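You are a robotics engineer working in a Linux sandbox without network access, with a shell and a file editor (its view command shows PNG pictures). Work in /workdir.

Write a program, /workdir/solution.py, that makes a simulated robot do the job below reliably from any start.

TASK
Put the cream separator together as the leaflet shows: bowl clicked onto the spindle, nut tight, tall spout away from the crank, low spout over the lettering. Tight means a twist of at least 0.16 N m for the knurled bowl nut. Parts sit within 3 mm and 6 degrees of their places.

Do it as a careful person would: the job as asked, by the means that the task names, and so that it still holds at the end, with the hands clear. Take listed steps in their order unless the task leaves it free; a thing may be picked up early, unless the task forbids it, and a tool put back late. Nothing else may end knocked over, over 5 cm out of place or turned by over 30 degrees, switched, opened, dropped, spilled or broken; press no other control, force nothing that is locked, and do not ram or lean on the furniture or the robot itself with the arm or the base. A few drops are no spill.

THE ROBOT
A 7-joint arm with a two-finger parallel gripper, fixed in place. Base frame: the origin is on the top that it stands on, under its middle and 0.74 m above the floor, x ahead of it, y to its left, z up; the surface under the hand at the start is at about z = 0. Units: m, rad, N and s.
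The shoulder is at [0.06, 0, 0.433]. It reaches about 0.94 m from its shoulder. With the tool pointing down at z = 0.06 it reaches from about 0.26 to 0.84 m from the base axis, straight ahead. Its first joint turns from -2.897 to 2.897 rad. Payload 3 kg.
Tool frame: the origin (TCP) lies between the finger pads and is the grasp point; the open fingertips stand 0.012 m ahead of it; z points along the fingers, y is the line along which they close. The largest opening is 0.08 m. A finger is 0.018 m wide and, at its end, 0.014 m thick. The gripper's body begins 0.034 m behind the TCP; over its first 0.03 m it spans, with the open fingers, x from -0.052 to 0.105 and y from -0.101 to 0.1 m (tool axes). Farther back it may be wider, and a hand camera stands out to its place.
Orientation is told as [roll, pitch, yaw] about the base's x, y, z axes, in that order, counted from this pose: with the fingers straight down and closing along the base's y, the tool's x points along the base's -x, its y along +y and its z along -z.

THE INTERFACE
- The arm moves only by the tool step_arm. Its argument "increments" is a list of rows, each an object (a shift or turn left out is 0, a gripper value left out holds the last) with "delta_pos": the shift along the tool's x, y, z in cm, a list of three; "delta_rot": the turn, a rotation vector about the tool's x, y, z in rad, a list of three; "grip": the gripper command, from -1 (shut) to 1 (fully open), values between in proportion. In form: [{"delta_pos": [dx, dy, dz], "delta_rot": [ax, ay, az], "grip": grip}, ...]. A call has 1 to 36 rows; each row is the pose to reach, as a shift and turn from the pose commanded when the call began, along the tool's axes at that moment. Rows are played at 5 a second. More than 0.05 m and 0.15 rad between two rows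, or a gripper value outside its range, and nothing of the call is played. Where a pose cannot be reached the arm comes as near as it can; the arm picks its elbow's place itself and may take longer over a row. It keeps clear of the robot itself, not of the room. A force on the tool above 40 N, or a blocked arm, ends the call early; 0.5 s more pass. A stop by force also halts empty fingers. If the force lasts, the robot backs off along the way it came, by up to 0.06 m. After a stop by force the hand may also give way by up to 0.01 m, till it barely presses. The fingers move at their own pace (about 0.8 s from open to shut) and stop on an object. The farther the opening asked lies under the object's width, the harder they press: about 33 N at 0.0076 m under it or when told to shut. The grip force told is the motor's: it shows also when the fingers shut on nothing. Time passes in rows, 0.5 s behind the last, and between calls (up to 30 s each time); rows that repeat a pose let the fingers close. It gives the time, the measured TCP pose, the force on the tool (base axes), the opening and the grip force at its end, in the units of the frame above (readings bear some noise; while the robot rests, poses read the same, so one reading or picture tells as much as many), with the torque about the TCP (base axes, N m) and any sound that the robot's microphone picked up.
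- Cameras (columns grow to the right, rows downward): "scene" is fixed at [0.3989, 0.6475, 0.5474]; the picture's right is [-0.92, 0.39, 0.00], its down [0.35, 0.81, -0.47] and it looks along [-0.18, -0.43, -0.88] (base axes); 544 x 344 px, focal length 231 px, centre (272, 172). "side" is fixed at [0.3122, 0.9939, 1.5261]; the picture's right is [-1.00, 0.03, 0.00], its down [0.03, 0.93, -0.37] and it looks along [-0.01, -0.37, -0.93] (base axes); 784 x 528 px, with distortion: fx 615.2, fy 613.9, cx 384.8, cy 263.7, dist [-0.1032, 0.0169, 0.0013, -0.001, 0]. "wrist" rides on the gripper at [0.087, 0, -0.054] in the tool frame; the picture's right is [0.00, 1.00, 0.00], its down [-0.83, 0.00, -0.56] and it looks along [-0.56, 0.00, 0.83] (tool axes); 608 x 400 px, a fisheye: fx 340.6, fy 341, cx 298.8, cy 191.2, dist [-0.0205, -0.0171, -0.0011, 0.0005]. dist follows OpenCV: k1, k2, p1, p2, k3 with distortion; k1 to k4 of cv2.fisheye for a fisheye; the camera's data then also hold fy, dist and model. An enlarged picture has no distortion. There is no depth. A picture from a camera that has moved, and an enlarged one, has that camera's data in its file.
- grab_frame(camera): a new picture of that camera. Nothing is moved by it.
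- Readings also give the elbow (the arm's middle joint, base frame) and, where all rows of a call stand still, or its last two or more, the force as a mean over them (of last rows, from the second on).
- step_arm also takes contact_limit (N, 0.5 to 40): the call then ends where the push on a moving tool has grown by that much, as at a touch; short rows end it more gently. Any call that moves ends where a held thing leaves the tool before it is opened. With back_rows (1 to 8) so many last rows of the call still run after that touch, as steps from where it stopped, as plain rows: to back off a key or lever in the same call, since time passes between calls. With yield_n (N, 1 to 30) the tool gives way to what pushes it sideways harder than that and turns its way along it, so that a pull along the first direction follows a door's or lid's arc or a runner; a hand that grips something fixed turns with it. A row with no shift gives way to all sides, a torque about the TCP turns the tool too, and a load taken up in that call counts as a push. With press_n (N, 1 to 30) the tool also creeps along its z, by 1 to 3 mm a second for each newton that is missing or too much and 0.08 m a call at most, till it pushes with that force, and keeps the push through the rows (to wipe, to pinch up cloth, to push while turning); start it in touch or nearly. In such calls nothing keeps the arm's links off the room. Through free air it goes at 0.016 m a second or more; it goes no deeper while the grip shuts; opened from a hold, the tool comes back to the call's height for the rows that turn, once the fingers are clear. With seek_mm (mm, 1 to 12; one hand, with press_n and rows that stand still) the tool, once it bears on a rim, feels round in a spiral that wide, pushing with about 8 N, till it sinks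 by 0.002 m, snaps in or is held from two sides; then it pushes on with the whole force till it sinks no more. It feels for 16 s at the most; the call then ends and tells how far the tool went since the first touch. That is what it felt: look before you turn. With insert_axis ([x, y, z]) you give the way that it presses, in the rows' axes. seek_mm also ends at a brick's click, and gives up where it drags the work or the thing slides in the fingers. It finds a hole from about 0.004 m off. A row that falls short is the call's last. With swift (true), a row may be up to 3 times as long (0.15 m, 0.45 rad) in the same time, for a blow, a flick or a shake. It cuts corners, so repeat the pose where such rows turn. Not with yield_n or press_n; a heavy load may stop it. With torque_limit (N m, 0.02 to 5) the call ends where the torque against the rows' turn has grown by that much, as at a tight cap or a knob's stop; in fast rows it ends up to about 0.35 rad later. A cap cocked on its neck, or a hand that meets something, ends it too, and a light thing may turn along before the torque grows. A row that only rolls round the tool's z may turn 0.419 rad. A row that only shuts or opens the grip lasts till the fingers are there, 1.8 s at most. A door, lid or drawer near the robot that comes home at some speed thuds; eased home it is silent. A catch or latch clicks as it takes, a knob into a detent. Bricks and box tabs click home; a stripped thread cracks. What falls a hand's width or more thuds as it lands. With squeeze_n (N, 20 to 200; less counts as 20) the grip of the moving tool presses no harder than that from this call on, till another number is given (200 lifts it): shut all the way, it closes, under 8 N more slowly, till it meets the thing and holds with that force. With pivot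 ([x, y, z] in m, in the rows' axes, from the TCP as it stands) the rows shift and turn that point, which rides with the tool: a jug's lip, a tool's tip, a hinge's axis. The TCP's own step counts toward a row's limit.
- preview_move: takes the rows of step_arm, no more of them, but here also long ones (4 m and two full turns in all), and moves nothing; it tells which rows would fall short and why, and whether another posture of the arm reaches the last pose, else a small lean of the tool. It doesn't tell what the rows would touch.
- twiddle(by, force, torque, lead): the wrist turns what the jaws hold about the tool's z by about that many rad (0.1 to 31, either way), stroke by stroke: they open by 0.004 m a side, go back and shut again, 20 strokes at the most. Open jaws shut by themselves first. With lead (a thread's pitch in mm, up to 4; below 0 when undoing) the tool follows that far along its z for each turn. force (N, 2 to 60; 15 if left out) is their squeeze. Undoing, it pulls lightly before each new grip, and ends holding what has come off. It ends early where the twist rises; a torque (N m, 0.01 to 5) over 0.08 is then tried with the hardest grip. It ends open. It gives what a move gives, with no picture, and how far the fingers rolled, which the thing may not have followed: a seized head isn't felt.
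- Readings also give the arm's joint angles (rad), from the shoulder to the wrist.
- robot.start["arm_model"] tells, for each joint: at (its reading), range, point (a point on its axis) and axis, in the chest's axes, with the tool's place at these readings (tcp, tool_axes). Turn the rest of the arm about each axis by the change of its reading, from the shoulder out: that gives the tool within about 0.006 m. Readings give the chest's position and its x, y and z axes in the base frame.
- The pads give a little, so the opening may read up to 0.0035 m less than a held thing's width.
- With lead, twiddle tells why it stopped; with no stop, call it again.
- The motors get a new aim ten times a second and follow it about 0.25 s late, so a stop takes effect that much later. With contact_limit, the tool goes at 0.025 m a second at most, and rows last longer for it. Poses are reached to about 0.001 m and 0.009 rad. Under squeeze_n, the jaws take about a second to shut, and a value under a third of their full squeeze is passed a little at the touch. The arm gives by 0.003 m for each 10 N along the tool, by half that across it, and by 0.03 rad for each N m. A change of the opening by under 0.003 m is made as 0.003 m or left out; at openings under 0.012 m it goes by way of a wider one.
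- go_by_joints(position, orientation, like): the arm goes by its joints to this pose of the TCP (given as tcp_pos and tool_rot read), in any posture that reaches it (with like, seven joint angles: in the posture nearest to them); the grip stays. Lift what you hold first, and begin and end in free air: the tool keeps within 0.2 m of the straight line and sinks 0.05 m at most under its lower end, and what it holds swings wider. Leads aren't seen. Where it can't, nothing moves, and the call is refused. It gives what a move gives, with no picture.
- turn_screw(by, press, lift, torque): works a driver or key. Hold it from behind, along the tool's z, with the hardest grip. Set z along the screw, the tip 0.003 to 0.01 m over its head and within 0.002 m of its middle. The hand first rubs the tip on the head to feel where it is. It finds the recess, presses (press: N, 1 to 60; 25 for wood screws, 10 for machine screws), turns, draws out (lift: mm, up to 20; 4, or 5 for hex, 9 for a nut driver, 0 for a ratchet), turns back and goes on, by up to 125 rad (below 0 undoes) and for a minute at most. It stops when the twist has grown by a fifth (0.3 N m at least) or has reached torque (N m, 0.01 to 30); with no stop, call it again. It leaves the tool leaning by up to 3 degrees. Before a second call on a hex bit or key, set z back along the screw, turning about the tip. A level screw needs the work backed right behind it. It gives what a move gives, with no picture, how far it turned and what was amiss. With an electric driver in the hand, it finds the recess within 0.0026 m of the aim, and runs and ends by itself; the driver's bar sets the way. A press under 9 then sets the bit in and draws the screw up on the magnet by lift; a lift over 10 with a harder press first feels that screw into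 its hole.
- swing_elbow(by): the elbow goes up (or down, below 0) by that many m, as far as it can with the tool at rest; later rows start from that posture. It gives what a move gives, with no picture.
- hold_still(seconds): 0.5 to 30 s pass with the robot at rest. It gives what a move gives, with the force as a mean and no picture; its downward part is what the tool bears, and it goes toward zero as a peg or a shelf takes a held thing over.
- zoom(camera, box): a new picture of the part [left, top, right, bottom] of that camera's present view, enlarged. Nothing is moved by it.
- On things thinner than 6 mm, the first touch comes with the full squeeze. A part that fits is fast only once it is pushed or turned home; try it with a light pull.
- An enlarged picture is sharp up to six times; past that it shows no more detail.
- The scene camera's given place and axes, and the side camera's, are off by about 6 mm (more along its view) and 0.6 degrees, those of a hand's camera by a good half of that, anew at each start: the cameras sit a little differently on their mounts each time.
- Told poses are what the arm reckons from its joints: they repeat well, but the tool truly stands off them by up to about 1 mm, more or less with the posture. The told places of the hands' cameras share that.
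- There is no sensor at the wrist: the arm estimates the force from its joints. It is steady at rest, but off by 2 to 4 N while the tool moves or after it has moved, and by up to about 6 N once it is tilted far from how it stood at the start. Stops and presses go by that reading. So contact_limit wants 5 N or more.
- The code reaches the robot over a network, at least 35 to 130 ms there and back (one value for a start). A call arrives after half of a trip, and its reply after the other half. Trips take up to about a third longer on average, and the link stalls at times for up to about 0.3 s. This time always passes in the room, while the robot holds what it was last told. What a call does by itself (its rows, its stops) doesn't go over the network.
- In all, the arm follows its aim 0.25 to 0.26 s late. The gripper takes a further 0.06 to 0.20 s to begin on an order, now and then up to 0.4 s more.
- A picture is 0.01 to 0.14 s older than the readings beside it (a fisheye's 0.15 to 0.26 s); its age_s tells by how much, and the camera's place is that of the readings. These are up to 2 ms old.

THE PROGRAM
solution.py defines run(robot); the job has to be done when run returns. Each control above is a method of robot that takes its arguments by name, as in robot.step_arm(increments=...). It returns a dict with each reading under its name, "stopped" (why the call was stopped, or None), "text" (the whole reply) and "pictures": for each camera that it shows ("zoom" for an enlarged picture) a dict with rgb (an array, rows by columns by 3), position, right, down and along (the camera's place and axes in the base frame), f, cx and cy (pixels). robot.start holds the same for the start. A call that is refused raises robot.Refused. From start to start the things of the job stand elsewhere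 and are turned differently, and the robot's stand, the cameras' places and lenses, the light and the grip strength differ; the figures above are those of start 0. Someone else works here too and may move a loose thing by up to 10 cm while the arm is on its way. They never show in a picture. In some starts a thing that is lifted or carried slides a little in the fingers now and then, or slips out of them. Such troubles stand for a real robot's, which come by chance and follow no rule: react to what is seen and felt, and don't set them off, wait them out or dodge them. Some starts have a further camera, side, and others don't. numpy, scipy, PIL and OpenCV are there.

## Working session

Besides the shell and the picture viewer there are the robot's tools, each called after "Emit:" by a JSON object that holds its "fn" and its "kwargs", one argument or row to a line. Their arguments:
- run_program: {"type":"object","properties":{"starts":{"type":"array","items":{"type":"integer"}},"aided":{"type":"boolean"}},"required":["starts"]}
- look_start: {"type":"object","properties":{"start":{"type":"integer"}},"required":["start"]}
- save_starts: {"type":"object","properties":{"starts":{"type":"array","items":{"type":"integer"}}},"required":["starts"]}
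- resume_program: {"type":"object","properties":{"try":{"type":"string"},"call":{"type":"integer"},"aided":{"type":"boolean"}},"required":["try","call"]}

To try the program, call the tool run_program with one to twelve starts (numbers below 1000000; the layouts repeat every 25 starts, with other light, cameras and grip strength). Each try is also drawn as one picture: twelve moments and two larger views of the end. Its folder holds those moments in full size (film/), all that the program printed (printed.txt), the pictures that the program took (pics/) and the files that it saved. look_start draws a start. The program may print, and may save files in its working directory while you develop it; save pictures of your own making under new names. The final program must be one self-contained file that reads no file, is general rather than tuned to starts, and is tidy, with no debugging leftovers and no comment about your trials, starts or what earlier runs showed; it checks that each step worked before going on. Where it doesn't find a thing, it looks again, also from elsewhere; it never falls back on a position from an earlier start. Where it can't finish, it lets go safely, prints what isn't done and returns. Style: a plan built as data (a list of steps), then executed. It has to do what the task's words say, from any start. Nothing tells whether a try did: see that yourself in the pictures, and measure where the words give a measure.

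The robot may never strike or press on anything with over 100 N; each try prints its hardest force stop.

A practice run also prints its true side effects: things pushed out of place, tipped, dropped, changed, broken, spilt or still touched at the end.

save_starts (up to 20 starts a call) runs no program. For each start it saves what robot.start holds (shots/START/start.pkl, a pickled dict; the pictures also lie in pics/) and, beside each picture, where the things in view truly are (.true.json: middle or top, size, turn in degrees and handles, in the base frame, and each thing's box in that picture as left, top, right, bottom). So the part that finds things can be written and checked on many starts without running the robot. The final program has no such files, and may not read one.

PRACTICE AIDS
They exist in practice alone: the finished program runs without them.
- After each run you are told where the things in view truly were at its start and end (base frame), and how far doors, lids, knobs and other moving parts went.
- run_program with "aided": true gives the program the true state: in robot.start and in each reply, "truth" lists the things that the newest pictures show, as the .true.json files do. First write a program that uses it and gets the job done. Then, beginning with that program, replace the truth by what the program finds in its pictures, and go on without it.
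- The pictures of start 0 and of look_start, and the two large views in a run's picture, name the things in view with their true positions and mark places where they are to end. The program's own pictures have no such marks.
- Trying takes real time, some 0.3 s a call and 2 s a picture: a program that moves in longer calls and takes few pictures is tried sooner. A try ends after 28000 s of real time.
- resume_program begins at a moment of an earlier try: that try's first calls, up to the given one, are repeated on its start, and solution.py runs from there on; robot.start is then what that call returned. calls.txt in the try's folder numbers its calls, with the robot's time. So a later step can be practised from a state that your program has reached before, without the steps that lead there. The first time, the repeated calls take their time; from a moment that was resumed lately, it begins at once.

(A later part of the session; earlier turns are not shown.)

```bash
cd /workdir; cat src/h_plan.py src/f_arm.py; cat dev/step.sh dev/brief.sh mk.sh
```

```text
# ---------------------------------------------------------------- the plan

@dataclass(frozen=True)
class Grip:
    """Where the pads bear on a part, in mm: at one of the `heights` on its axis, or on a wall `out` from it."""
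    heights: tuple
    width: float
    depths: tuple            # how far ahead of the TCP that place may lie
    lean: float = 15.0       # the most that the fingers may lean from the part's axis, in degrees
    least: float = 0.0       # and the least
    out: float = 0.0
    flare: float = 0.0       # how far the faces that they bear on lean from that axis, in degrees
    skew: float = 0.0        # how far askew the pads may come onto the lying part, which they turn as they close
    plays: tuple = (8, 4)    # room left for each pad on the way in
    slack: float = 3.0       # and on the way out
    feel: float = 0.0        # how much deeper the fingers go, to a touch
    force: float = 200.0     # the most that they squeeze with, in N


@dataclass(frozen=True)
class Step:
    """One picture of the leaflet: a part, what it is centred on, and its foot's height (mm) above the mat."""
    name: str
    shape: Shape
    onto: Shape
    seat: float
    entry: float             # its foot's height where it first meets the others
    slide: float = 0.0       # how far above its seat it may be let go
    nests: bool = False      # whether its foot goes into a rim, rather than over a stem or down a hole
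    yaw: float = None        # degrees from the crank, for a spout
    finish: str = None       # what fastens it
    travel: float = 0.0      # and how much farther down that takes it


PLAN = [
    Step("bowl bottom", BOWL, HOUSING, 96.5, 125, finish="click", travel=1.5),
    Step("distributor", DISTRIBUTOR, BOWL, 102.3, 222.5, slide=75),
    *(Step(f"disc {k + 1}", DISC, BOWL, 112 + 10 * k, 222.5, slide=70) for k in range(6)),
    Step("top disc", TOP_DISC, BOWL, 172, 222.5, slide=30),
    Step("hood", HOOD, BOWL, 102.3, 222.5, slide=10),
    Step("nut", NUT, BOWL, 210.2, 223.5, finish="tighten", travel=13.3),
    Step("tall spout", TALL_SPOUT, HOUSING, 118.3, 226, nests=True, yaw=180),
    Step("low spout", LOW_SPOUT, TALL_SPOUT, 198.2, 226, nests=True, yaw=-90),
    Step("float chamber", CHAMBER, LOW_SPOUT, 232.2, 240, nests=True),
    Step("float", FLOAT, CHAMBER, 242.2, 272, slide=2),
    Step("tank", TANK, CHAMBER, 262.5, 272, nests=True),
    Step("stopper", STOPPER, TANK, 273.7, 289, slide=4),
]
TORQUE, PITCH = 0.25, 2      # of the nut, in N m and mm
SQUAT = DISTRIBUTOR, DISC, TOP_DISC, NUT, FLOAT      # these fall back on their feet when let go at a slant

GRIPS = {
    BOWL: [Grip((100, 60, 80, 40), 15.8, (2,), lean=135, plays=(10, 4))],
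    DISTRIBUTOR: [Grip((19.5,), 26, (8,)), Grip((1,), 54, (3, 7), lean=180, least=75), Grip((22.5,), 26, (9,), lean=45, least=30)],
    DISC: [Grip((21.5,), 26, (9.2,)), Grip((1,), 58, (3, 7), lean=180, least=75), Grip((23.5,), 26, (9.2,), lean=30, least=30)],
    TOP_DISC: [Grip((22,), 26, (9,)), Grip((1,), 58, (3, 7), lean=180, least=75), Grip((24,), 26, (9.2,), lean=30, least=30)],
    HOOD: [Grip((104.2,), 32, (8.7,)), Grip((69, 45, 20), 68, (7,), lean=135, plays=(6, 4))],
    NUT: [Grip((8,), 31, (6, 2, 9), lean=105)],
    TALL_SPOUT: [Grip((80,), 4, (5,), out=47.9, plays=(8, 4, 2.2), slack=2.2), Grip((82,), 4, (7,), lean=60, least=30, out=47.9, slack=2.2)],
    LOW_SPOUT: [Grip((33,), 4, (4,), out=47.9), Grip((34,), 4, (6,), lean=60, least=30, out=47.9)],
    CHAMBER: [Grip((29,), 58, (3,)), Grip((31,), 58, (7,), lean=75, least=30)],
    FLOAT: [Grip((20,), 12, (7, 10), lean=45, plays=(8, 4, 1.6), slack=1.6), Grip((5.5,), 44, (3, 7), lean=180, least=75)],
    TANK: [Grip((60,), 4, (4,), out=62.5, flare=7.1), Grip((61,), 4, (6,), lean=60, least=30, out=62.5, flare=7.1)],
    STOPPER: [Grip((70, 75), 22, (3, 6, 9), lean=135, plays=(6, 4)), Grip((46, 25), 9.6, (8.5,), lean=135, plays=(6, 4), slack=10),
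              Grip((44, 36, 28, 20, 12), 9.6, (8.5,), lean=120, least=60, skew=60, plays=(4,), slack=10),
              Grip((70,), 19.7, (18.3,), lean=0, flare=90, plays=(4.5,), feel=3, force=20),
              Grip((70,), 20.5, (18.3,), lean=105, flare=77, plays=(5,), feel=3, force=20),
              Grip((73,), 24.8, (3, 6, 9), lean=135, out=1.4, flare=25, plays=(4,)),
              Grip((75,), 24.4, (3, 6, 9), lean=135, out=5, flare=45, plays=(4,))],
}


SHORT = "it fell short"


class Arm:
    """The robot's controls, in terms of poses in the base frame."""

    def __init__(self, robot):
        self.robot, self.reading = robot, robot.start
        self.kinematics = Kinematics(robot.start)
        picture = robot.start["pictures"]["wrist"]
        self.lens = Lens(picture)
        self.mount = self.pose.inverse @ told_camera(picture)
        self.correction = Pose()             # from the camera's told place to its true one
        self.aim = self.pose                 # the pose last commanded, from which rows count
        self.closed_on = 0.0
        self.heard_click = False

    @property
    def pose(self):
        return tool_pose(self.reading)

    @property
    def here(self):
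        """The aim, moved to where the tool is, which may have given way to something."""
        return Pose(self.pose.p, self.aim.R)

    @property
    def gap(self):
        return self.reading["finger_gap"]

    @property
    def joints(self):
        return np.array(self.reading["joint angles"])

    def do(self, control, aim=None, **arguments):
        """Calls a control that is to end at the aim; gives the reason if it was stopped."""
        self.reading = getattr(self.robot, control)(**arguments)
        self.heard_click |= bool(re.search("^heard.*(snap|click)", self.reading["text"], re.MULTILINE))
        if aim is None or self.reading["stopped"]:
            self.aim = self.pose
        elif aim is self.aim or "yield_n" in arguments:
            self.aim = aim
        else:
            self.aim = self.pose if apart(aim, self.pose) > 0.004 else partway(aim, self.pose, 0.5)
        return self.reading["stopped"]

    def glide(self, *goals, pace=0.04, **options):
        """Moves the tool along straight lines through the goals, by at most `pace` a row."""
        path, last = [], self.here
        for goal in goals:
            count = 1 + int(max(norm(goal.p - last.p) / pace, norm(turn_of(goal.R @ last.R.T)) / 0.14))
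            path += [partway(last, goal, k / count) for k in range(1, count + 1)]
            last = goal
        while path:
            steps = [self.aim.inverse @ pose for pose in path[:18]]
            rows = [{"delta_pos": (100 * step.p).tolist(), "delta_rot": turn_of(step.R).tolist()} for step in steps]
            aim, path = path[len(rows) - 1], path[len(rows):]
            if self.do("step_arm", aim, increments=rows, **options) or apart(aim, self.pose) > 0.008:
                return self.reading["stopped"] or SHORT
        return None

    def swing_to(self, joints):
        """Goes through free air to that posture."""
        goal = self.kinematics.forward(joints)[0]
        orientation = Rotation.from_matrix(goal.R @ TOOL_DOWN).as_euler("xyz")
        return self.do("go_by_joints", goal, position=goal.p.tolist(), orientation=orientation.tolist(), like=joints.tolist())

    def travel(self, goal):
        """Goes to a pose high above everything; says whether it is within reach."""
        joints = self.kinematics.solve(goal)
        try:
            return joints is not None and not self.swing_to(joints)
        except self.robot.Refused:
            return False

    def set_gap(self, gap, **options):
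        return self.do("step_arm", self.aim, increments=[{"grip": float(np.clip(gap / 0.04 - 1, -1, 1))}], **options)

    def close(self, force):
        if self.set_gap(0, squeeze_n=force):
            self.glide(self.aim.shifted(UP * MM))
            self.set_gap(0)
        self.closed_on = self.gap

    @property
    def gripping(self):
        return self.gap > max(MM, 0.6 * self.closed_on) and self.reading["finger_force"] > 3

    def aimed(self, point, distance, yaw, tilt=0.0, off=0.5):
        """The tool pose whose camera has the point at that distance, `off` rad from the fingers' direction."""
        R = turn(UP * yaw) @ turn([0, tilt, 0]) @ TOOL_DOWN
        return Pose(point - R @ (distance * np.array([-math.sin(off), 0, math.cos(off)]) + self.mount.p), R)

    def look(self, points=None, border=0.0):
        """A view from the hand once it has settled: all of it, or enlarged round the points."""
        time.sleep(0.4)
        if points is None:
            picture = self.robot.grab_frame(camera="wrist")["pictures"]["wrist"]
        else:
            q = (self.pose @ self.mount @ self.correction).inverse(np.reshape(points, (-1, 3)))
            uv = self.lens.pixels(q)
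            half = max(50, np.ptp(uv, axis=0).max() / 2 + border / norm(q).mean() * self.lens.focal[0])
            middle = np.clip((uv.min(0) + uv.max(0)) / 2, 50, self.lens.size - 50)
            box = np.clip([middle - half, middle + half], 0, self.lens.size).astype(int)
            picture = self.robot.zoom(camera="wrist", box=box.ravel().tolist())["pictures"]["zoom"]
        return View(picture, self.correction, Thing(Shape(*hand(self.gap).solids[:7]), self.pose))
#!/bin/bash
# step.sh RUN K [N] : first N lines of step K
awk -v k="$2" '/^== /{on=($2==k)} on' /workdir/runs/$1/printed.txt | sed 's/ e\[[^]]*\]r[0-9]*//; s/ true tilt/ tt/' | head -${3:-40} | cut -c1-${4:-175}
#!/bin/bash
# brief.sh RUN... : troubles, force stops and odd things per run
for r in "$@"; do echo "#### $r"; awk '/^== /{step=$0; next} /^[a-z][a-z0-9 ]*: /||/Trouble|Error|Refused/||/exceed|blocked|heard|fell short|left the/{ if(step!=""){print step; step=""} print substr($0,1,230)}' runs/$r/printed.txt | uniq -c | sed 's/^ *1 //'; done
#!/bin/bash
# mk.sh STOP [RUN STEP] : dev build; prints the call number to resume at
cd /workdir; (cat src/*.py dev/hooks.py; echo "STOP=$1"; if [ -n "$2" ]; then echo "RESUME=('$2',$3)"; else echo "RESUME=None"; fi; [ -n "$HACK" ] && cat $HACK) > solution.py
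python3 -c "import ast;ast.parse(open('solution.py').read())"
[ -n "$2" ] && grep "^== $3 " runs/$2/printed.txt; true
```

```bash
cd /workdir; cat src/i_grasp.py
```

```text
# ---------------------------------------------------------------- choosing how to hold

COLUMN = np.r_[0, 0.008, 0.018, np.arange(0.03, 0.36, 0.03)]
STEEPEST = math.radians(62)


def squared_up(thing):
    """A round thing's pose spun so that its x axis lies the way it leans."""
    if not thing.shape.round:
        return thing
    axis = thing.pose.axis
    return thing.at(Pose(thing.pose.p, turn(UP * bearing(axis)) @ turn([0, thing.pose.tilt, 0])))


@dataclass
class Hold:
    """The tool's pose in a part's axes before and after the fingers close, the gaps to go
    in with, to close on and to leave with, and a cost for being less than ideal."""
    shape: Shape
    grip: Grip
    first: Pose
    pose: Pose
    opening: float
    width: float
    release: float
    cost: float


@lru_cache
def holds(shape):
    found, spins = [], [upright([0, 0, 0], yaw) for yaw in circle(24)]
    for rank, grip in enumerate(GRIPS[shape]):
        leans = [math.radians(lean) for lean in np.arange(-grip.lean, grip.lean + 1, 15) if abs(lean) >= grip.least]
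        sides = (1, -1) if grip.out or grip.flare else (0,)
        for lean, height, depth, side in itertools.product(leans, grip.heights, grip.depths, sides):
            R = turn([-side * math.radians(grip.flare), 0, 0]) @ turn([0, lean, 0]) @ TOOL_DOWN
            pose = Pose(([0, side * grip.out, height] - depth * R[:, 2]) * MM, R)
            if shape.round and room(Thing(hand((grip.width + 4) * MM), pose), [Thing(shape, Pose())]) < MM / 2:
                continue
            for tight, play in enumerate(grip.plays):
                gaps = np.minimum(grip.width + 2 * np.array([play, 0, grip.slack]), 80) * MM
                cost = 3 * angle_between(R[:, 2], -UP) + 2 * (rank + tight) + 0.3 * (grip.depths.index(depth) + grip.heights.index(height))
                found += [Hold(shape, grip, spin @ pose, spin @ pose, *gaps, cost) for spin in spins]
    return found


def askew(part, hold):
    """That hold on a lying part, with the pads coming in turned about the vertical by various angles."""
    up = UP @ part.pose.R
    if abs(hold.pose.R[:, 1] @ up) < 0.05:
        for angle in np.radians(np.arange(-hold.grip.skew, hold.grip.skew + 1, 7.5)):
            opening = hold.opening + hold.width * (1 / math.cos(angle) - 1) + 0.018 * abs(math.tan(angle))
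            first = hold.pose.turned(up * angle, hold.pose(UP * hold.grip.depths[0] * MM))
            yield replace(hold, first=first, opening=opening, cost=hold.cost + 2 * abs(angle))


def holds_on(part):
    """The holds in which the fingers point down at the part as it now rests."""
    plain = [hold for hold in holds(part.shape) if downward(part.pose, hold)]
    return [way for hold in plain for way in (askew(part, hold) if hold.grip.skew else [hold])]


def downward(pose, hold, steepest=STEEPEST):
    """Whether the fingers point down well enough when they so hold a part at that pose."""
    return -pose.R[2] @ hold.pose.axis > math.cos(steepest)


def way_in(part, hold):
    """The last stretch of the hand's way to that hold: down or, for a wall, into the part's mouth."""
    return -0.022 * (part.pose.axis if hold.grip.out > 20 else UP)


def room_to_enter(gripper, way, others, rises):
    return min(room(gripper.shifted(-way), others, rises), room(gripper.shifted(-way / 2), others), room(gripper, others))


def hover(part, hold):
    """The tool's pose straight above the way in to that hold, with the fingers clear of the part."""
    tool = (part.pose @ hold.first).shifted(-way_in(part, hold))
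    return tool.shifted(UP * (part.cloud[:, 2].max() + 0.045 - tool.p[2]))


def between(first, last, step):
    return np.linspace(first, last, 2 + int(abs(last - first).max() / step))


def waypoints(postures, step=0.3):
    """Few postures along the given ones, the first left out and none farther than a step from the one before."""
    fine = [joints for first, last in zip(postures, postures[1:]) for joints in between(first, last, 0.1)[1:]]
    kept = [postures[0]]
    for joints, following in zip(fine, fine[1:] + [np.inf]):
        if abs(following - kept[-1]).max() > step:
            kept.append(joints)
    return kept[1:]


def crowding(clearance):
    return (max(0, 0.014 - clearance) / 0.004) ** 2 if clearance > 1.5 * MM else np.inf


def cheapest(options, cost_of, good):
    """The least (cost, result) among the options, each a (least possible cost, ...) tuple."""
    best = np.inf, None
    for least, *option in sorted(options, key=lambda option: option[0]):
        if least >= best[0]:
            break
        cost, result = cost_of(*option, best[0] - least)
        if least + cost < best[0]:
            best = least + cost, result
        if best[0] < least + good:
            break
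    return best


@dataclass
class Berth:
    """The poses in which a part may be set down, how far above them it may be let go,
    and the steepest that the fingers may then stand."""
    poses: list
    slide: float = 0.0
    steepest: float = STEEPEST

    def poses_for(self, hold, count=None):
        """Those that suit the hold; a squat part that is to lean is spun so that the pads are level."""
        poses = self.poses[:count]
        if hold.shape in SQUAT and poses and poses[0].tilt > 0.1:
            spins = [upright([0, 0, 0], side * math.pi / 2 - bearing(hold.pose.R[:, 1])) for side in (1, -1)]
            poses = [pose @ spin for pose in poses for spin in spins]
        return [pose for pose in poses if downward(pose, hold, self.steepest)]


class Planner:
    """Finds tool poses that the arm can reach and that keep the hand clear."""

    def __init__(self, kinematics, scene):
        self.kinematics, self.scene = kinematics, scene
        self.tried = []                      # tool poses that have been tried in the present step
        self.shunned = []                    # things from which a part is being cleared away

    def awkwardness(self, tool):
        """A quick guess at how much the wrist is strained."""
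        outward = heading(self.kinematics.azimuth(tool.p))
        level = swing(tool.axis, -UP) @ tool.R @ TOOL_DOWN
        roll = abs(wrap(bearing(level[:, 0]) - bearing(outward) - math.pi / 4))
        return 0.1 * roll + 3 * max(0, roll - 2.2) + 1.5 * angle_between(tool.axis, -UP) ** 2

    def forearm_room(self, joints, *without):
        return room(self.kinematics.forearm(joints), self.scene.things(self.scene.pedestal, *without), ample=0.05)

    def strain(self, tool, part):
        """The cost of the arm's posture, there and a little above."""
        postures = [self.kinematics.solve(tool)]
        while postures[-1] is not None and len(postures) < 3:
            postures.append(self.kinematics.solve(tool.shifted(UP * 0.05 * len(postures)), postures[-1]))
        if postures[-1] is None:
            return np.inf
        joints, clearance = postures[0], min(self.forearm_room(posture, part) + 0.006 * k for k, posture in enumerate(postures))
        if clearance < 0.02:
            return np.inf
        margin = np.minimum(joints - self.kinematics.low, self.kinematics.high - joints)[[4, 5, 6]].min()
        return 8 * max(0, 0.4 - margin) + 2 * abs(joints[2]) + 10 * max(map(self.kinematics.cramp, postures)) + 100 * (0.05 - clearance)

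    def load_room(self, joints, load):
        """How far the load, given in tool axes, is from everything at that posture."""
        pose = self.kinematics.forward(joints)[0]
        return min(min(self.scene.height(swept.sketch), room(swept, self.scene.things()))
                   for swept in (thing.at(pose @ thing.pose) for thing in load))

    def is_clear(self, first, last, load, by_joints):
        """Whether arm and load keep clear of everything between two postures."""
        scene = self.scene
        for k, joints in enumerate(between(first, last, 0.1)):
            if by_joints:
                arm = min(self.forearm_room(joints, scene.mast), self.forearm_room(joints) + (0.01 if k > 1 else 0.1))
            else:
                arm = room(Thing(WRIST, self.kinematics.forward(joints)[0]), scene.things(scene.pedestal))
            if arm < 0.018 or self.load_room(joints, load) < 0.018:
                return False
        return True

    def step_up(self, pose, joints, load, free):
        """The tool's pose and the posture a little higher: straight up or, if `free` and that
        has no room or makes the arm writhe, leaning outward and to the side with most room."""
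        def reached(pose):
            higher = self.kinematics.solve(pose, joints)
            if higher is not None and abs(higher[2]) < max(0.35, abs(joints[2]) + 0.05) and self.forearm_room(higher) > 0.01 and (
                    abs(higher - joints).max() < 0.3 or self.is_clear(joints, higher, load, True)):
                return pose, higher

        if pose.p[2] > 0.66:
            return None
        straight, outward = reached(pose.shifted(UP * 0.025)), self.kinematics.azimuth(pose.p)
        if not free or straight and self.load_room(straight[1], load) > MM:
            return straight
        for rise, aside in ((0.025, 0.012), (0.008, 0.025)):
            leaning = [pose.turned(heading(outward + math.pi / 2) * lean, pose.p).shifted(UP * rise) for lean in (0, 0.07, 0.14)]
            options = filter(None, (reached(at.shifted(aside * heading(outward + angle))) for at in leaning for angle in circle(6)))
            clearance, best = max(((self.load_room(option[1], load), option) for option in options),
                                  key=lambda pair: pair[0], default=(0, None))
            if clearance > 0.004 or straight:
                return best if clearance > 0.004 else straight
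        return None

    def route(self, start, joints, goal, load, by_joints):
        """The postures up from the start and from the goal, as far as the lowest clear way between them."""
        last = self.kinematics.solve(goal)
        if last is None or self.forearm_room(last) < 0.01:
            return None
        columns, tops = ([joints], [last]), {0: start, 1: goal}
        while not self.is_clear(columns[0][-1], columns[1][-1], load, by_joints):
            for side in sorted(tops, key=lambda side: tops[side].p[2]):
                if higher := self.step_up(tops.pop(side), columns[side][-1], load, by_joints):
                    tops[side] = higher[0]
                    columns[side].append(higher[1])
                    break
            else:
                return None
        return columns

    def may_descend(self, top, joints, bottom):
        """Whether the forearm, from this posture at the top, stays clear on the way to the bottom."""
        for share in np.linspace(0, 1, 5):
            joints = self.kinematics.solve(bottom.shifted((top.p - bottom.p) * (1 - share)), joints)
            if joints is None or self.forearm_room(joints) < 0.014:
                return False
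        return True

    def in_sight(self, part, hold):
        """Whether the hand's camera sees the part while the hand hovers to take it so."""
        points, eye = thinned(part.cloud, 20), hover(part, hold)(EYE)
        hidden = [other.hides(points, eye) for other in self.scene.things(part) if norm(other.middle - eye) < other.shape.radius + 0.15]
        return np.any(hidden, 0).mean() < 0.4

    def may_slide(self, part, goal):
        """Whether the part can slide to that pose without running into anything."""
        others = self.scene.things(part)
        enough = min(0, room(part, others)) - 4 * MM
        stations = (part.at(partway(part.pose, goal, share)) for share in np.linspace(1, 0.1, 10))
        return all(self.scene.height(at.sketch) > -4 * MM and room(at, others) > enough for at in stations)

    def pick_cost(self, part, hold, limit=np.inf):
        tool, way, others = part.pose @ hold.first, way_in(part, hold), self.scene.things(part)
        gripper, tries = Thing(hand(hold.opening), tool), sum(apart(tool, old) < 0.04 for old in self.tried)
        if tries > 3 or self.scene.height(gripper.sketch) < MM or room_to_enter(gripper, way, [part], COLUMN[:6]) < MM:
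            return np.inf
        if hold.grip.skew and not self.may_slide(part, tool @ hold.pose.inverse):
            return np.inf
        cost = crowding(room_to_enter(gripper, way, others, COLUMN)) + 5 * tries
        return cost + self.strain(tool, part) + 3 * (not self.in_sight(part, hold)) if cost < limit else np.inf

    def place(self, part, hold, berth, least=-MM):
        """The cost of the best way to set a part so held in the berth, and the part's pose at release."""
        others, needed = self.scene.things(part), min(3, hold.grip.slack) * MM

        def cost_of(pose, limit):
            rise = 0.0
            while True:
                gripper = Thing(hand(hold.release), (pose @ hold.pose).shifted(UP * rise))
                clearance = self.scene.height(gripper.sketch) + MM
                if clearance + berth.slide < least:
                    break
                clearance = min(clearance, room(gripper, others, COLUMN[:8]))
                if clearance > needed or rise >= berth.slide:
                    break
                rise = min(berth.slide, rise + needed - clearance + MM)
            if clearance < least:
                return np.inf, None
            cost = crowding(clearance + 0.004) + 20 * rise
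            return cost + (self.strain(gripper.pose, part) if cost < limit else 0), pose.shifted(UP * rise)

        return cheapest([(self.awkwardness(pose @ hold.pose), pose) for pose in berth.poses_for(hold)], cost_of, 0.3 + 20 * berth.slide)

    def grasp(self, part, berth):
        """The best hold for taking the part to the berth, or None."""
        def cost_of(hold, limit):
            cost = self.pick_cost(part, hold, limit)
            return cost + (self.place(part, hold, berth, MM)[0] if cost < limit else 0), hold

        options = [(hold.cost + self.awkwardness(part.pose @ hold.first), hold) for hold in holds_on(part) if berth.poses_for(hold, 1)]
        return cheapest(options, cost_of, 1.0 + 20 * berth.slide)[1]

    def way_out(self, part, gripper):
        """The sideways shift, if any is needed, after which the part comes up from under its neighbours."""
        others, rises = self.scene.things(part), np.arange(0.004, 0.2, 0.006)
        enough = min(2 * MM, room(part, others) - MM)

        def cost_of(shift, limit):
            stations = [UP * 0.002 + shift * k for k in (0.33, 0.67, 1)]
            clearance = min(room(part.shifted(shift), others, rises), room(gripper.shifted(shift), others, COLUMN),
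                            *(room(thing.shifted(by), others) + MM for by in stations for thing in (part, gripper)))
            return max(0, 0.005 - clearance), shift

        if room(part, others, rises) > enough:
            return np.zeros(3)
        shifts = [length * heading(angle) for length in (0, 0.01, 0.02, 0.03, 0.045) for angle in circle(12 if length else 1)]
        return cheapest([(0.02 * norm(shift), shift) for shift in shifts], cost_of, 1e-6)[1]

    def free_spots(self, part):
        """A few places with room round them, each wholly on the mat or wholly off it."""
        scene = self.scene
        spots = scene.spots(scene.mat.pose([0, 0.06, 0]), 0.36, 0.18, 0.02)
        spots = spots[abs(scene.mat.pose.inverse(spots)[:, 1] - MAT.bounds[1][1]) > part.shape.radius]
        brink = np.maximum(0, -0.04 - scene.mat.pose.inverse(spots)[:, 1])
        others = np.concatenate([thinned(thing.cloud, 400) for thing in scene.things(part)])
        free = np.array([norm((others - spot)[:, :2]).min() for spot in spots])
        worth = np.minimum(free, 0.13) - 0.3 * (abs(norm(spots) - 0.5) + brink) - 0.05 * norm(spots - part.middle) + spots[:, 2]
        for other in (*self.shunned, scene.mast, *scene.leaflets):
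            worth -= (2 if other in self.shunned else 0.4) * np.maximum(0, 0.28 - norm((spots - other.middle)[:, :2]))
        best = []
        for spot in spots[np.argsort(-worth)]:
            if len(best) < 4 and all(norm(spot - other) > 0.06 for other in best):
                best.append(spot)
        return best

    def berths(self, part, seat=None):
        """Where to take the part, best first: to its seat, to stand free, or to lie where it is easier to take."""
        def clear(tilt, spot):
            poses = [resting(part.shape, tilt, yaw).shifted(spot) for yaw in self.kinematics.azimuth(spot) + circle(12)]
            return [pose for pose in poses if room(part.at(pose), self.scene.things(part), COLUMN[:7]) > 0.01]

        if seat:
            yield seat
        spots, onward = self.free_spots(part), seat
        for tilt in () if part.shape is STOPPER else (0, 0.6, 0.85) if part.shape in SQUAT else (0,):
            onward = Berth([pose for spot in spots[:2] for pose in clear(tilt, spot)], 0.008)
            yield onward
        if part.pose.tilt > 1 and part.shape.round or part.shape is STOPPER:
            for spot in spots:
                poses = clear(max(part.shape.rests[:2]), spot)[::2]
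                yield Berth([pose for pose in poses if not onward or self.grasp(part.at(pose), onward)], 0.008)

    def within_reach(self, part, limit=np.inf):
        return any(self.pick_cost(part, hold) < limit for hold in holds_on(part))

    def shut_in_by(self, coming):
        """The loose parts that could no longer be taken with ease once that one is on the stack."""
        def ease(part, *added):
            planner = Planner(self.kinematics, copy(self.scene))
            planner.scene.loose = [*self.scene.loose_like(HOLDER), *added]
            return cheapest([(0, hold) for hold in holds_on(part)], lambda hold, limit: (planner.pick_cost(part, hold, limit), hold), 8)[0]

        return [part for part in self.scene.loose if part.shape in GRIPS and part.shape is not coming.shape
                and norm((part.middle - coming.middle)[:2]) < 0.25 and (later := ease(part, coming)) > 8 and ease(part) < later - 4]

    def any_grasp(self, part, seat):
        if self.within_reach(part):
            return next(filter(None, (self.grasp(part, berth) for berth in self.berths(part, seat))), None)

    def in_the_way(self, part, seat):
        """The neighbours of a part that can't be taken, those first whose going would free it."""
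        def rank(other):
            self.scene.loose.remove(other)
            freed = self.any_grasp(part, seat)
            self.scene.loose.append(other)
            return not freed, other.distance(part.cloud).min()

        return sorted([other for other in self.scene.loose if other.shape in GRIPS and other.shape is not part.shape
                       and other.distance(part.cloud).min() < 0.12], key=rank)

    def pusher(self, part, push):
        """The tool's pose from which the shut fingers can make that push, or None."""
        scene, way, others = self.scene, unit(push), self.scene.things(part)
        for lift, lean, yaw in itertools.product((0.002, 0.012), (0, -0.2, 0.2), circle(4)):
            R = turn(way * lean) @ turn(UP * (bearing(way) + yaw)) @ TOOL_DOWN
            tips = Thing(Shape(*hand(0).solids[:2]), Pose(R=R)).sketch
            level = part.cloud[:, 2].min() + lift
            met = part.cloud[part.cloud[:, 2] > level + 0.003]
            if not len(met):
                break
            behind = met[met @ way < (met @ way).min() + 0.003].mean(0) - way * ((tips @ way).max() + 0.008)
            nearest = Thing(hand(0), Pose([*behind[:2], level - tips[:, 2].min()], R))
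            starts = (nearest.shifted(-way * back) for back in np.arange(0, 0.025, 0.004))
            start = next((start for start in starts if room(start, [part], COLUMN) > 0.006), None)
            if not start:
                continue
            track = [start.shifted((push + 0.008 * way) * share) for share in np.linspace(0, 1, 5)]
            if (all(scene.height(at.sketch) > MM and room(at, others, COLUMN) > 3 * MM for at in track)
                    and all(self.strain(at.pose, part) < 4 for at in track[::4])):
                return start.pose
        return None

    def shove(self, part):
        """The tool's first and last pose for a push after which the part could be taken, or None."""
        def cost_of(push, limit):
            start = self.may_slide(part, part.pose.shifted(push)) and self.pusher(part, push)
            self.scene.loose.remove(part)
            freed = start and self.within_reach(part.shifted(push), 5)
            self.scene.loose.append(part)
            return (0, (start, start.shifted(push + 0.008 * unit(push)))) if freed else (np.inf, None)

        pushes = [length * heading(bearing(part.pose.axis) + angle) for length in (0.03, 0.05, 0.075, 0.1, 0.13) for angle in circle(36)]
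        return cheapest([(norm(push) + 0.05 * abs(np.cross(unit(push), part.pose.axis)[2]), push) for push in pushes], cost_of, 1)[1]
```

```bash
cd /workdir; cat src/b_shapes.py
```

```text
# ---------------------------------------------------------------- solids

class Lathe:
    """A turned solid, from a closed (radius, height) profile in mm that runs
    outward along the underside and back along the top. A third entry marks a
    corner that is too faint to look for."""

    def __init__(self, profile, pose=Pose()):
        self.faint = [len(corner) > 2 or corner[0] == 0 for corner in profile]
        self.corners = np.array([corner[:2] for corner in profile]) * MM
        self.sides = [(a, b) for a, b in zip(self.corners, np.roll(self.corners, -1, 0)) if a[0] + b[0] > 0]
        self.pose = pose

    @staticmethod
    def ring(radius, height, count):
        angles = (np.arange(count) + 0.5) * math.tau / count
        spokes = np.c_[np.cos(angles), np.sin(angles), np.zeros(count)]
        return radius * spokes + height * UP, np.cross(UP, spokes)

    def edges(self, eye):
        """Points and tangents on the creases, and on the outline as seen from eye."""
        eye = self.pose.inverse(eye)
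        lines = [self.ring(r, z, int(330 * math.sqrt(r))) for (r, z), faint in zip(self.corners, self.faint) if not faint]
        for a, b in self.sides:
            dr, dz = b - a
            graze = (dz * a[0] + dr * (eye[2] - a[1])) / (dz * norm(eye[:2]) + 1e-9) if dz > 2 * MM else 1
            if abs(graze) < 0.97:
                count = max(2, int(norm(b - a) / (3 * MM)))
                along = a + np.outer((np.arange(count) + 0.5) / count, b - a)
                for side in (-1, 1):
                    plane = np.array([heading(bearing(eye) + side * math.acos(graze)), UP])
                    lines.append((along @ plane, np.tile(unit(b - a) @ plane, (count, 1))))
        if not lines:
            return np.zeros((0, 3)), np.zeros((0, 3))
        points, tangents = map(np.concatenate, zip(*lines))
        return self.pose(points), tangents @ self.pose.R.T

    def surface(self, spacing):
        rings = [self.ring(r, z, 1 + int(math.tau * r / spacing))[0]
                 for a, b in self.sides for r, z in np.linspace(a, b, 1 + int(norm(b - a) / spacing), endpoint=False)]
        return self.pose(np.concatenate(rings))

    def hides(self, points, eye):
        back = self.pose.inverse
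        p = back(points)
        d = unit(back(eye) - p)
        (r0, z0), (r1, z1) = (np.array(ends).T[:, :, None] for ends in zip(*self.sides))
        flat = abs(z1 - z0) < 1e-5
        t = (z0 - p[:, 2]) / (d[:, 2] + 1e-12)
        r = np.hypot(p[:, 0] + t * d[:, 0], p[:, 1] + t * d[:, 1])
        hit = flat & (t > MM / 2) & ((r - r0) * (r - r1) < 0)
        slope = (r1 - r0) / np.where(flat, 1, z1 - z0)
        wall = r0 + slope * (p[:, 2] - z0)
        a = (d[:, :2] ** 2).sum(1) - (slope * d[:, 2]) ** 2 + 1e-12
        b = (p[:, :2] * d[:, :2]).sum(1) - wall * slope * d[:, 2]
        root = b * b - a * ((p[:, :2] ** 2).sum(1) - wall ** 2)
        for side in (-1, 1):
            t = (side * np.sqrt(np.maximum(root, 0)) - b) / a
            z = p[:, 2] + t * d[:, 2]
            hit |= ~flat & (root > 1e-12) & (t > MM / 2) & ((z - z0) * (z - z1) < 0)
        return hit.any(0)

    def distance(self, points):
        """How far the points are from the solid; below zero inside it."""
        p = self.pose.inverse(points)
        q = np.stack([norm(p[..., :2]), p[..., 2]], -1)
        gap, inside = np.inf, False
        for a, b in self.sides:
            along = np.clip((q - a) @ (b - a) / ((b - a) @ (b - a)), 0, 1)
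            gap = np.minimum(gap, norm(q - a - along[..., None] * (b - a)))
            if a[1] != b[1]:
                wall = a[0] + (q[..., 1] - a[1]) * (b[0] - a[0]) / (b[1] - a[1])
                inside ^= ((a[1] > q[..., 1]) != (b[1] > q[..., 1])) & (q[..., 0] < wall)
        return np.where(inside, -gap, gap)


class Block:
    """A box, from its x, y and z ranges in mm."""

    def __init__(self, x, y, z, pose=Pose()):
        low, high = np.sort([x, y, z], axis=1).T * MM
        self.half = (high - low) / 2
        self.pose = pose @ Pose((low + high) / 2)

    def lattice(self, spacing):
        axes = [np.linspace(-h, h, 2 + int(2 * h / spacing)) for h in self.half]
        points = np.stack(np.meshgrid(*axes), -1).reshape(-1, 3)
        return points, abs(points) > self.half - 1e-9

    def edges(self, eye):
        points, outer = self.lattice(max(3 * MM, self.half.max() / 20))
        on_edge = outer.sum(1) == 2
        return self.pose(points[on_edge]), ~outer[on_edge] @ self.pose.R.T

    def surface(self, spacing):
        points, outer = self.lattice(spacing)
        return self.pose(points[outer.any(1)])

    def hides(self, points, eye):
        back = self.pose.inverse
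        p = back(points)
        d = unit(back(eye) - p) + 1e-12
        core = np.maximum(self.half - 0.1 * MM, 0)
        t = np.sort([(-core - p) / d, (core - p) / d], axis=0)
        return t[1].min(1) > np.maximum(t[0].max(1), 0)

    def distance(self, points):
        q = abs(self.pose.inverse(points)) - self.half
        return norm(np.maximum(q, 0)) + np.minimum(np.maximum(np.maximum(q[..., 0], q[..., 1]), q[..., 2]), 0)


class Drilled(Block):
    """A box with a hole down its middle."""

    def distance(self, points):
        return np.maximum(super().distance(points), 6 * MM - norm(self.pose.inverse(points)[..., :2]))


class Shape:
    """A rigid thing made of solids, with its origin under the middle of its foot. `colours`
    maps heights (mm) to the colour below them; `rests` are the tilts (degrees) it can lie at."""

    def __init__(self, *solids, colours=None, rests=(0,)):
        self.solids, self.colours, self.rests = solids, colours or {}, np.radians(rests)
        self.round = len(solids) == 1 and isinstance(solids[0], Lathe)

    @cached_property
    def cloud(self):
        points = np.concatenate([solid.surface(5 * MM if self.radius < 0.12 else 9 * MM) for solid in self.solids])
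        return points[self.distance(points) < MM / 2]

    @cached_property
    def sketch(self):
        """Fewer points than the cloud, but with all corners."""
        return np.concatenate([solid.surface(12 * MM) for solid in self.solids])

    @cached_property
    def bounds(self):
        return self.sketch.min(0), self.sketch.max(0)

    @cached_property
    def middle(self):
        return UP * sum(self.bounds) / 2

    @cached_property
    def radius(self):
        return norm(self.sketch - self.middle).max()

    def hides(self, points, eye):
        return np.any([solid.hides(points, eye) for solid in self.solids], axis=0)

    def distance(self, points):
        return np.min([solid.distance(points) for solid in self.solids], axis=0)

    def edges(self, eye, most):
        points, tangents = map(np.concatenate, zip(*(solid.edges(eye) for solid in self.solids)))
        points, tangents = thinned(points, most), thinned(tangents, most)
        seen = ~self.hides(points, eye)
        return points[seen], tangents[seen]

    def patches(self, eye):
        """For each colour, points of the surface that face the eye."""
        points = thinned(self.cloud, 300)
        points = points[(self.distance(points + 2 * MM * unit(eye - points)) > MM) & ~self.hides(points, eye)]
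        zone = np.searchsorted(list(self.colours), points[:, 2] / MM)
        return [(points[zone == k], colour) for k, colour in enumerate(self.colours.values())]


@dataclass(eq=False)
class Thing:
    """A shape at a place; score is the share of its edges that the pictures showed."""
    shape: Shape
    pose: Pose
    score: float = 0.0

    @cached_property
    def middle(self):
        return self.pose(self.shape.middle)

    @cached_property
    def cloud(self):
        return self.pose(self.shape.cloud)

    @property
    def sketch(self):
        return self.pose(self.shape.sketch)

    def distance(self, points):
        return self.shape.distance(self.pose.inverse(points))

    def hides(self, points, eye):
        back = self.pose.inverse
        return self.shape.hides(back(points), back(eye))

    def at(self, pose):
        return Thing(self.shape, pose, self.score)

    def shifted(self, by):
        return self.at(self.pose.shifted(by))


def along_x(x, z, droop=0.0):
    """Lays a solid's axis along x, from the point (x, 0, z) in mm."""
    return Pose(np.array([x, 0, z]) * MM, turn([0, math.pi / 2 + droop, 0]))


def rod(radius, length, pose):
    return Lathe([(0, 0), (radius, 0, FAINT), (radius, length), (0, length)], pose)


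def tube(height, droop):
    return Lathe([(0, 0), (8.5, 0, FAINT), (7, 59.2), (0, 59.2)], along_x(49, height, droop))


def cone(radius, shoulder, height, colour):
    return Shape(Lathe([(radius - 2, 0, FAINT), (radius, 0), (radius, 1.8), (13, shoulder), (13, height),
                        (8.3, height), (8.3, shoulder - 1, FAINT)]), colours={26: colour}, rests=(0, 125, 180))


FAINT = "faint"

# Colours as (log red/green, log blue/green).
STEEL, BRASS, COPPER, RED = (0.0, -0.04), (0.22, -0.8), (0.55, -0.5), (0.8, 0.0)
CREAM, YELLOW, BROWN, WOOD = (0.05, -0.12), (0.14, -0.57), (0.16, -0.1), (0.3, -0.4)

BOWL = Shape(Lathe([(0, 24), (5.3, 24, FAINT), (5.3, 1, FAINT), (6.4, 0), (38, 0), (38, 14), (34.4, 14), (34.4, 6, FAINT),
                    (7.9, 6), (7.9, 109.6, FAINT), (5.8, 113.4), (5.8, 123, FAINT), (5, 126), (0, 126)]),
             colours={127: STEEL}, rests=(0, 106))
DISTRIBUTOR = cone(27, 13.7, 24, COPPER)
DISC = cone(29, 16.3, 24, STEEL)
TOP_DISC = cone(29, 16.3, 25, BRASS)
HOOD = Shape(Lathe([(31, 0), (34, 0), (34, 78.5), (16, 97.6), (16, 107.8), (8.2, 107.8), (8.2, 95, FAINT), (31, 77, FAINT)]),
             colours={108: STEEL}, rests=(0, 90))
NUT = Shape(Lathe([(6, 0), (15.8, 0), (15.8, 15), (6, 15)]), colours={16: BRASS}, rests=(0, 90))
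TALL_SPOUT = Shape(Lathe([(41, 0), (45, 0), (45, 7, FAINT), (49.9, 7), (49.9, 87), (45.9, 87), (45.9, 70, FAINT), (32.9, 70),
                          (32.9, 67), (41, 67, FAINT)]), tube(77.7, 0.204), colours={88: STEEL}, rests=(0, 90))
LOW_SPOUT = Shape(Lathe([(20.9, 0, FAINT), (45, 0), (45, 7, FAINT), (49.9, 7), (49.9, 41), (45.9, 41), (45.9, 10, FAINT), (20.9, 10)]),
                  tube(17.8, 0.131), colours={42: YELLOW})
SPOUTS = TALL_SPOUT, LOW_SPOUT
BODIES, TUBES = ({spout: Shape(spout.solids[k], colours=spout.colours) for spout in SPOUTS} for k in (0, 1))
CHAMBER = Shape(Lathe([(4, 0, FAINT), (45, 0), (45, 7, FAINT), (49.9, 7), (49.9, 10), (29, 10, FAINT), (29, 39.2), (25.5, 39.2),
                       (25.5, 10, FAINT), (4, 10)]), colours={40: STEEL})
FLOAT = Shape(Lathe([(0, 0), (16, 0, FAINT), (22, 3), (22, 8), (6, 11), (6, 25), (0, 25)]), colours={26: COPPER}, rests=(0, 133))
TANK = Shape(Lathe([(4.9, 0, FAINT), (24.5, 0, FAINT), (24.5, 9, FAINT), (33, 9, FAINT), (60, 27.8), (64.5, 64.2), (65, 68),
                    (62, 68), (57.3, 30, FAINT), (33, 12, FAINT), (11, 12, FAINT), (11, 26), (4.9, 26)]), colours={69: CREAM})
KNOB = [(4.9, 60.3, FAINT), (7.7, 60.3), (10.9, 64.2, FAINT), (10.9, 76.3), (7, 80), (0, 80)]
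STOPPER = Shape(Lathe([(0, 0), (3, 0), (4.5, 2.1, FAINT), *KNOB]), colours={60: BRASS, 81: BROWN}, rests=(86, 0))
CLOSE_UP = {STOPPER: Shape(Lathe([(0, 0), (3, 0), (4.7, 3), *KNOB]))}      # with the edges that show only in the hand
HOUSING = Shape(Lathe([(0, 12), (47, 12, FAINT), (35, 26, FAINT), (35, 72, FAINT), (51, 86.5), (51, 125), (46, 125), (46, 92, FAINT),
                       (13, 92, FAINT), (13, 96.3), (5, 96.3, FAINT), (5, 118.5, FAINT), (3.3, 120), (0, 120)]),
                Block((-70, 70), (-65, 65), (0, 11)),
                Lathe([(0, 0), (27, 0, FAINT), (27, 34), (18, 42, FAINT), (0, 42)], along_x(30, 62)),
                Block((73, 80), (-7, 7), (20, 68)),
                rod(9, 48, along_x(80, 25)), colours={126: RED})
MAT = Shape(Block((-440, 440), (-200, 130), (-10, 0)))
LEANING = Pose(UP * 0.009, turn([math.radians(59.4), 0, 0]))
LEAFLET = Shape(Block((-210, 210), (0, 297), (-5, 0), LEANING),
                *(Block((x, x), (7, 266), (0.5, 0.5), LEANING) for x in (-202.5, -122, -40.5, 40.5, 122, 202.5)),
                *(Block((-202, 202), (y, y), (0.5, 0.5), LEANING) for y in (6.7, 93, 180, 266)))
HOLDER = Shape(Drilled((-20, 20), (-20, 20), (0, 20)), Lathe([(5.2, 1, FAINT), (6, 1, FAINT), (6, 20, FAINT), (5.2, 20)]),
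               colours={21: WOOD})

# The robot: its stand and mast; the forearm, from the wrist along z; the room that the wrist may take up
# in any posture, in tool axes; and the faces of the open pads that the hand's camera sees.
PEDESTAL = Shape(Block((-200, 150), (-140, 220), (55, 105)), rod(100, 300, Pose([0.05, 0, 0.1])))
MAST = Shape(rod(32, 900, Pose([-0.16, 0.18, 0.1])))
FOREARM = Shape(rod(52, 194, Pose([0, -0.062, 0], turn([-math.pi / 2, 0, 0]))), Block((-52, 52), (55, 132), (0, 190)),
                rod(62, 280, Pose(UP * 0.12)))
WRIST = Shape(rod(192, 115, Pose(UP * -0.265)))
PADS = Shape(*(Block((8.75, 8.75), (s * 40, s * 49.7), (-5.4, 9.8)) for s in (-1, 1)),
             *(Block((-8.75, 8.75), (s * 40, s * 48.5), (-5.4, -5.4)) for s in (-1, 1)))
EYE = np.array([0.087, 0, -0.054])       # the hand's camera in tool axes


@lru_cache(maxsize=64)
def hand(gap):
    """The gripper in tool axes: two pads, two shanks, body, cameras and wrist."""
    g = gap / MM / 2
    return Shape(*(Block((-9, 9), (s * g, s * (g + 14.5)), (-6, 12)) for s in (-1, 1)),
                 *(Block((-10.5, 10.5), (s * (g + 8), s * (g + 21)), (-15, -6)) for s in (-1, 1)),
                 *(Block((-10.5, 10.5), (s * (g + 11), s * (g + 26)), (-34, -15)) for s in (-1, 1)),
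                 Block((-22, 22), (-101, 101), (-60, -34)), Block((-29, 29), (-101, 101), (-110, -60)),
                 Block((-52, -29), (-17, 17), (-82, -44)),
                 Block((-14, 14), (-14, 14), (-14, 14), Pose([0.094, 0, -0.065], turn([0, -0.6, 0]))),
                 Block((29, 85), (-6, 6), (-96, -68)), Block((-44, 44), (-88, 103), (-148, -110)),
                 Block((-45, 45), (-45, 45), (-295, -148)))
```

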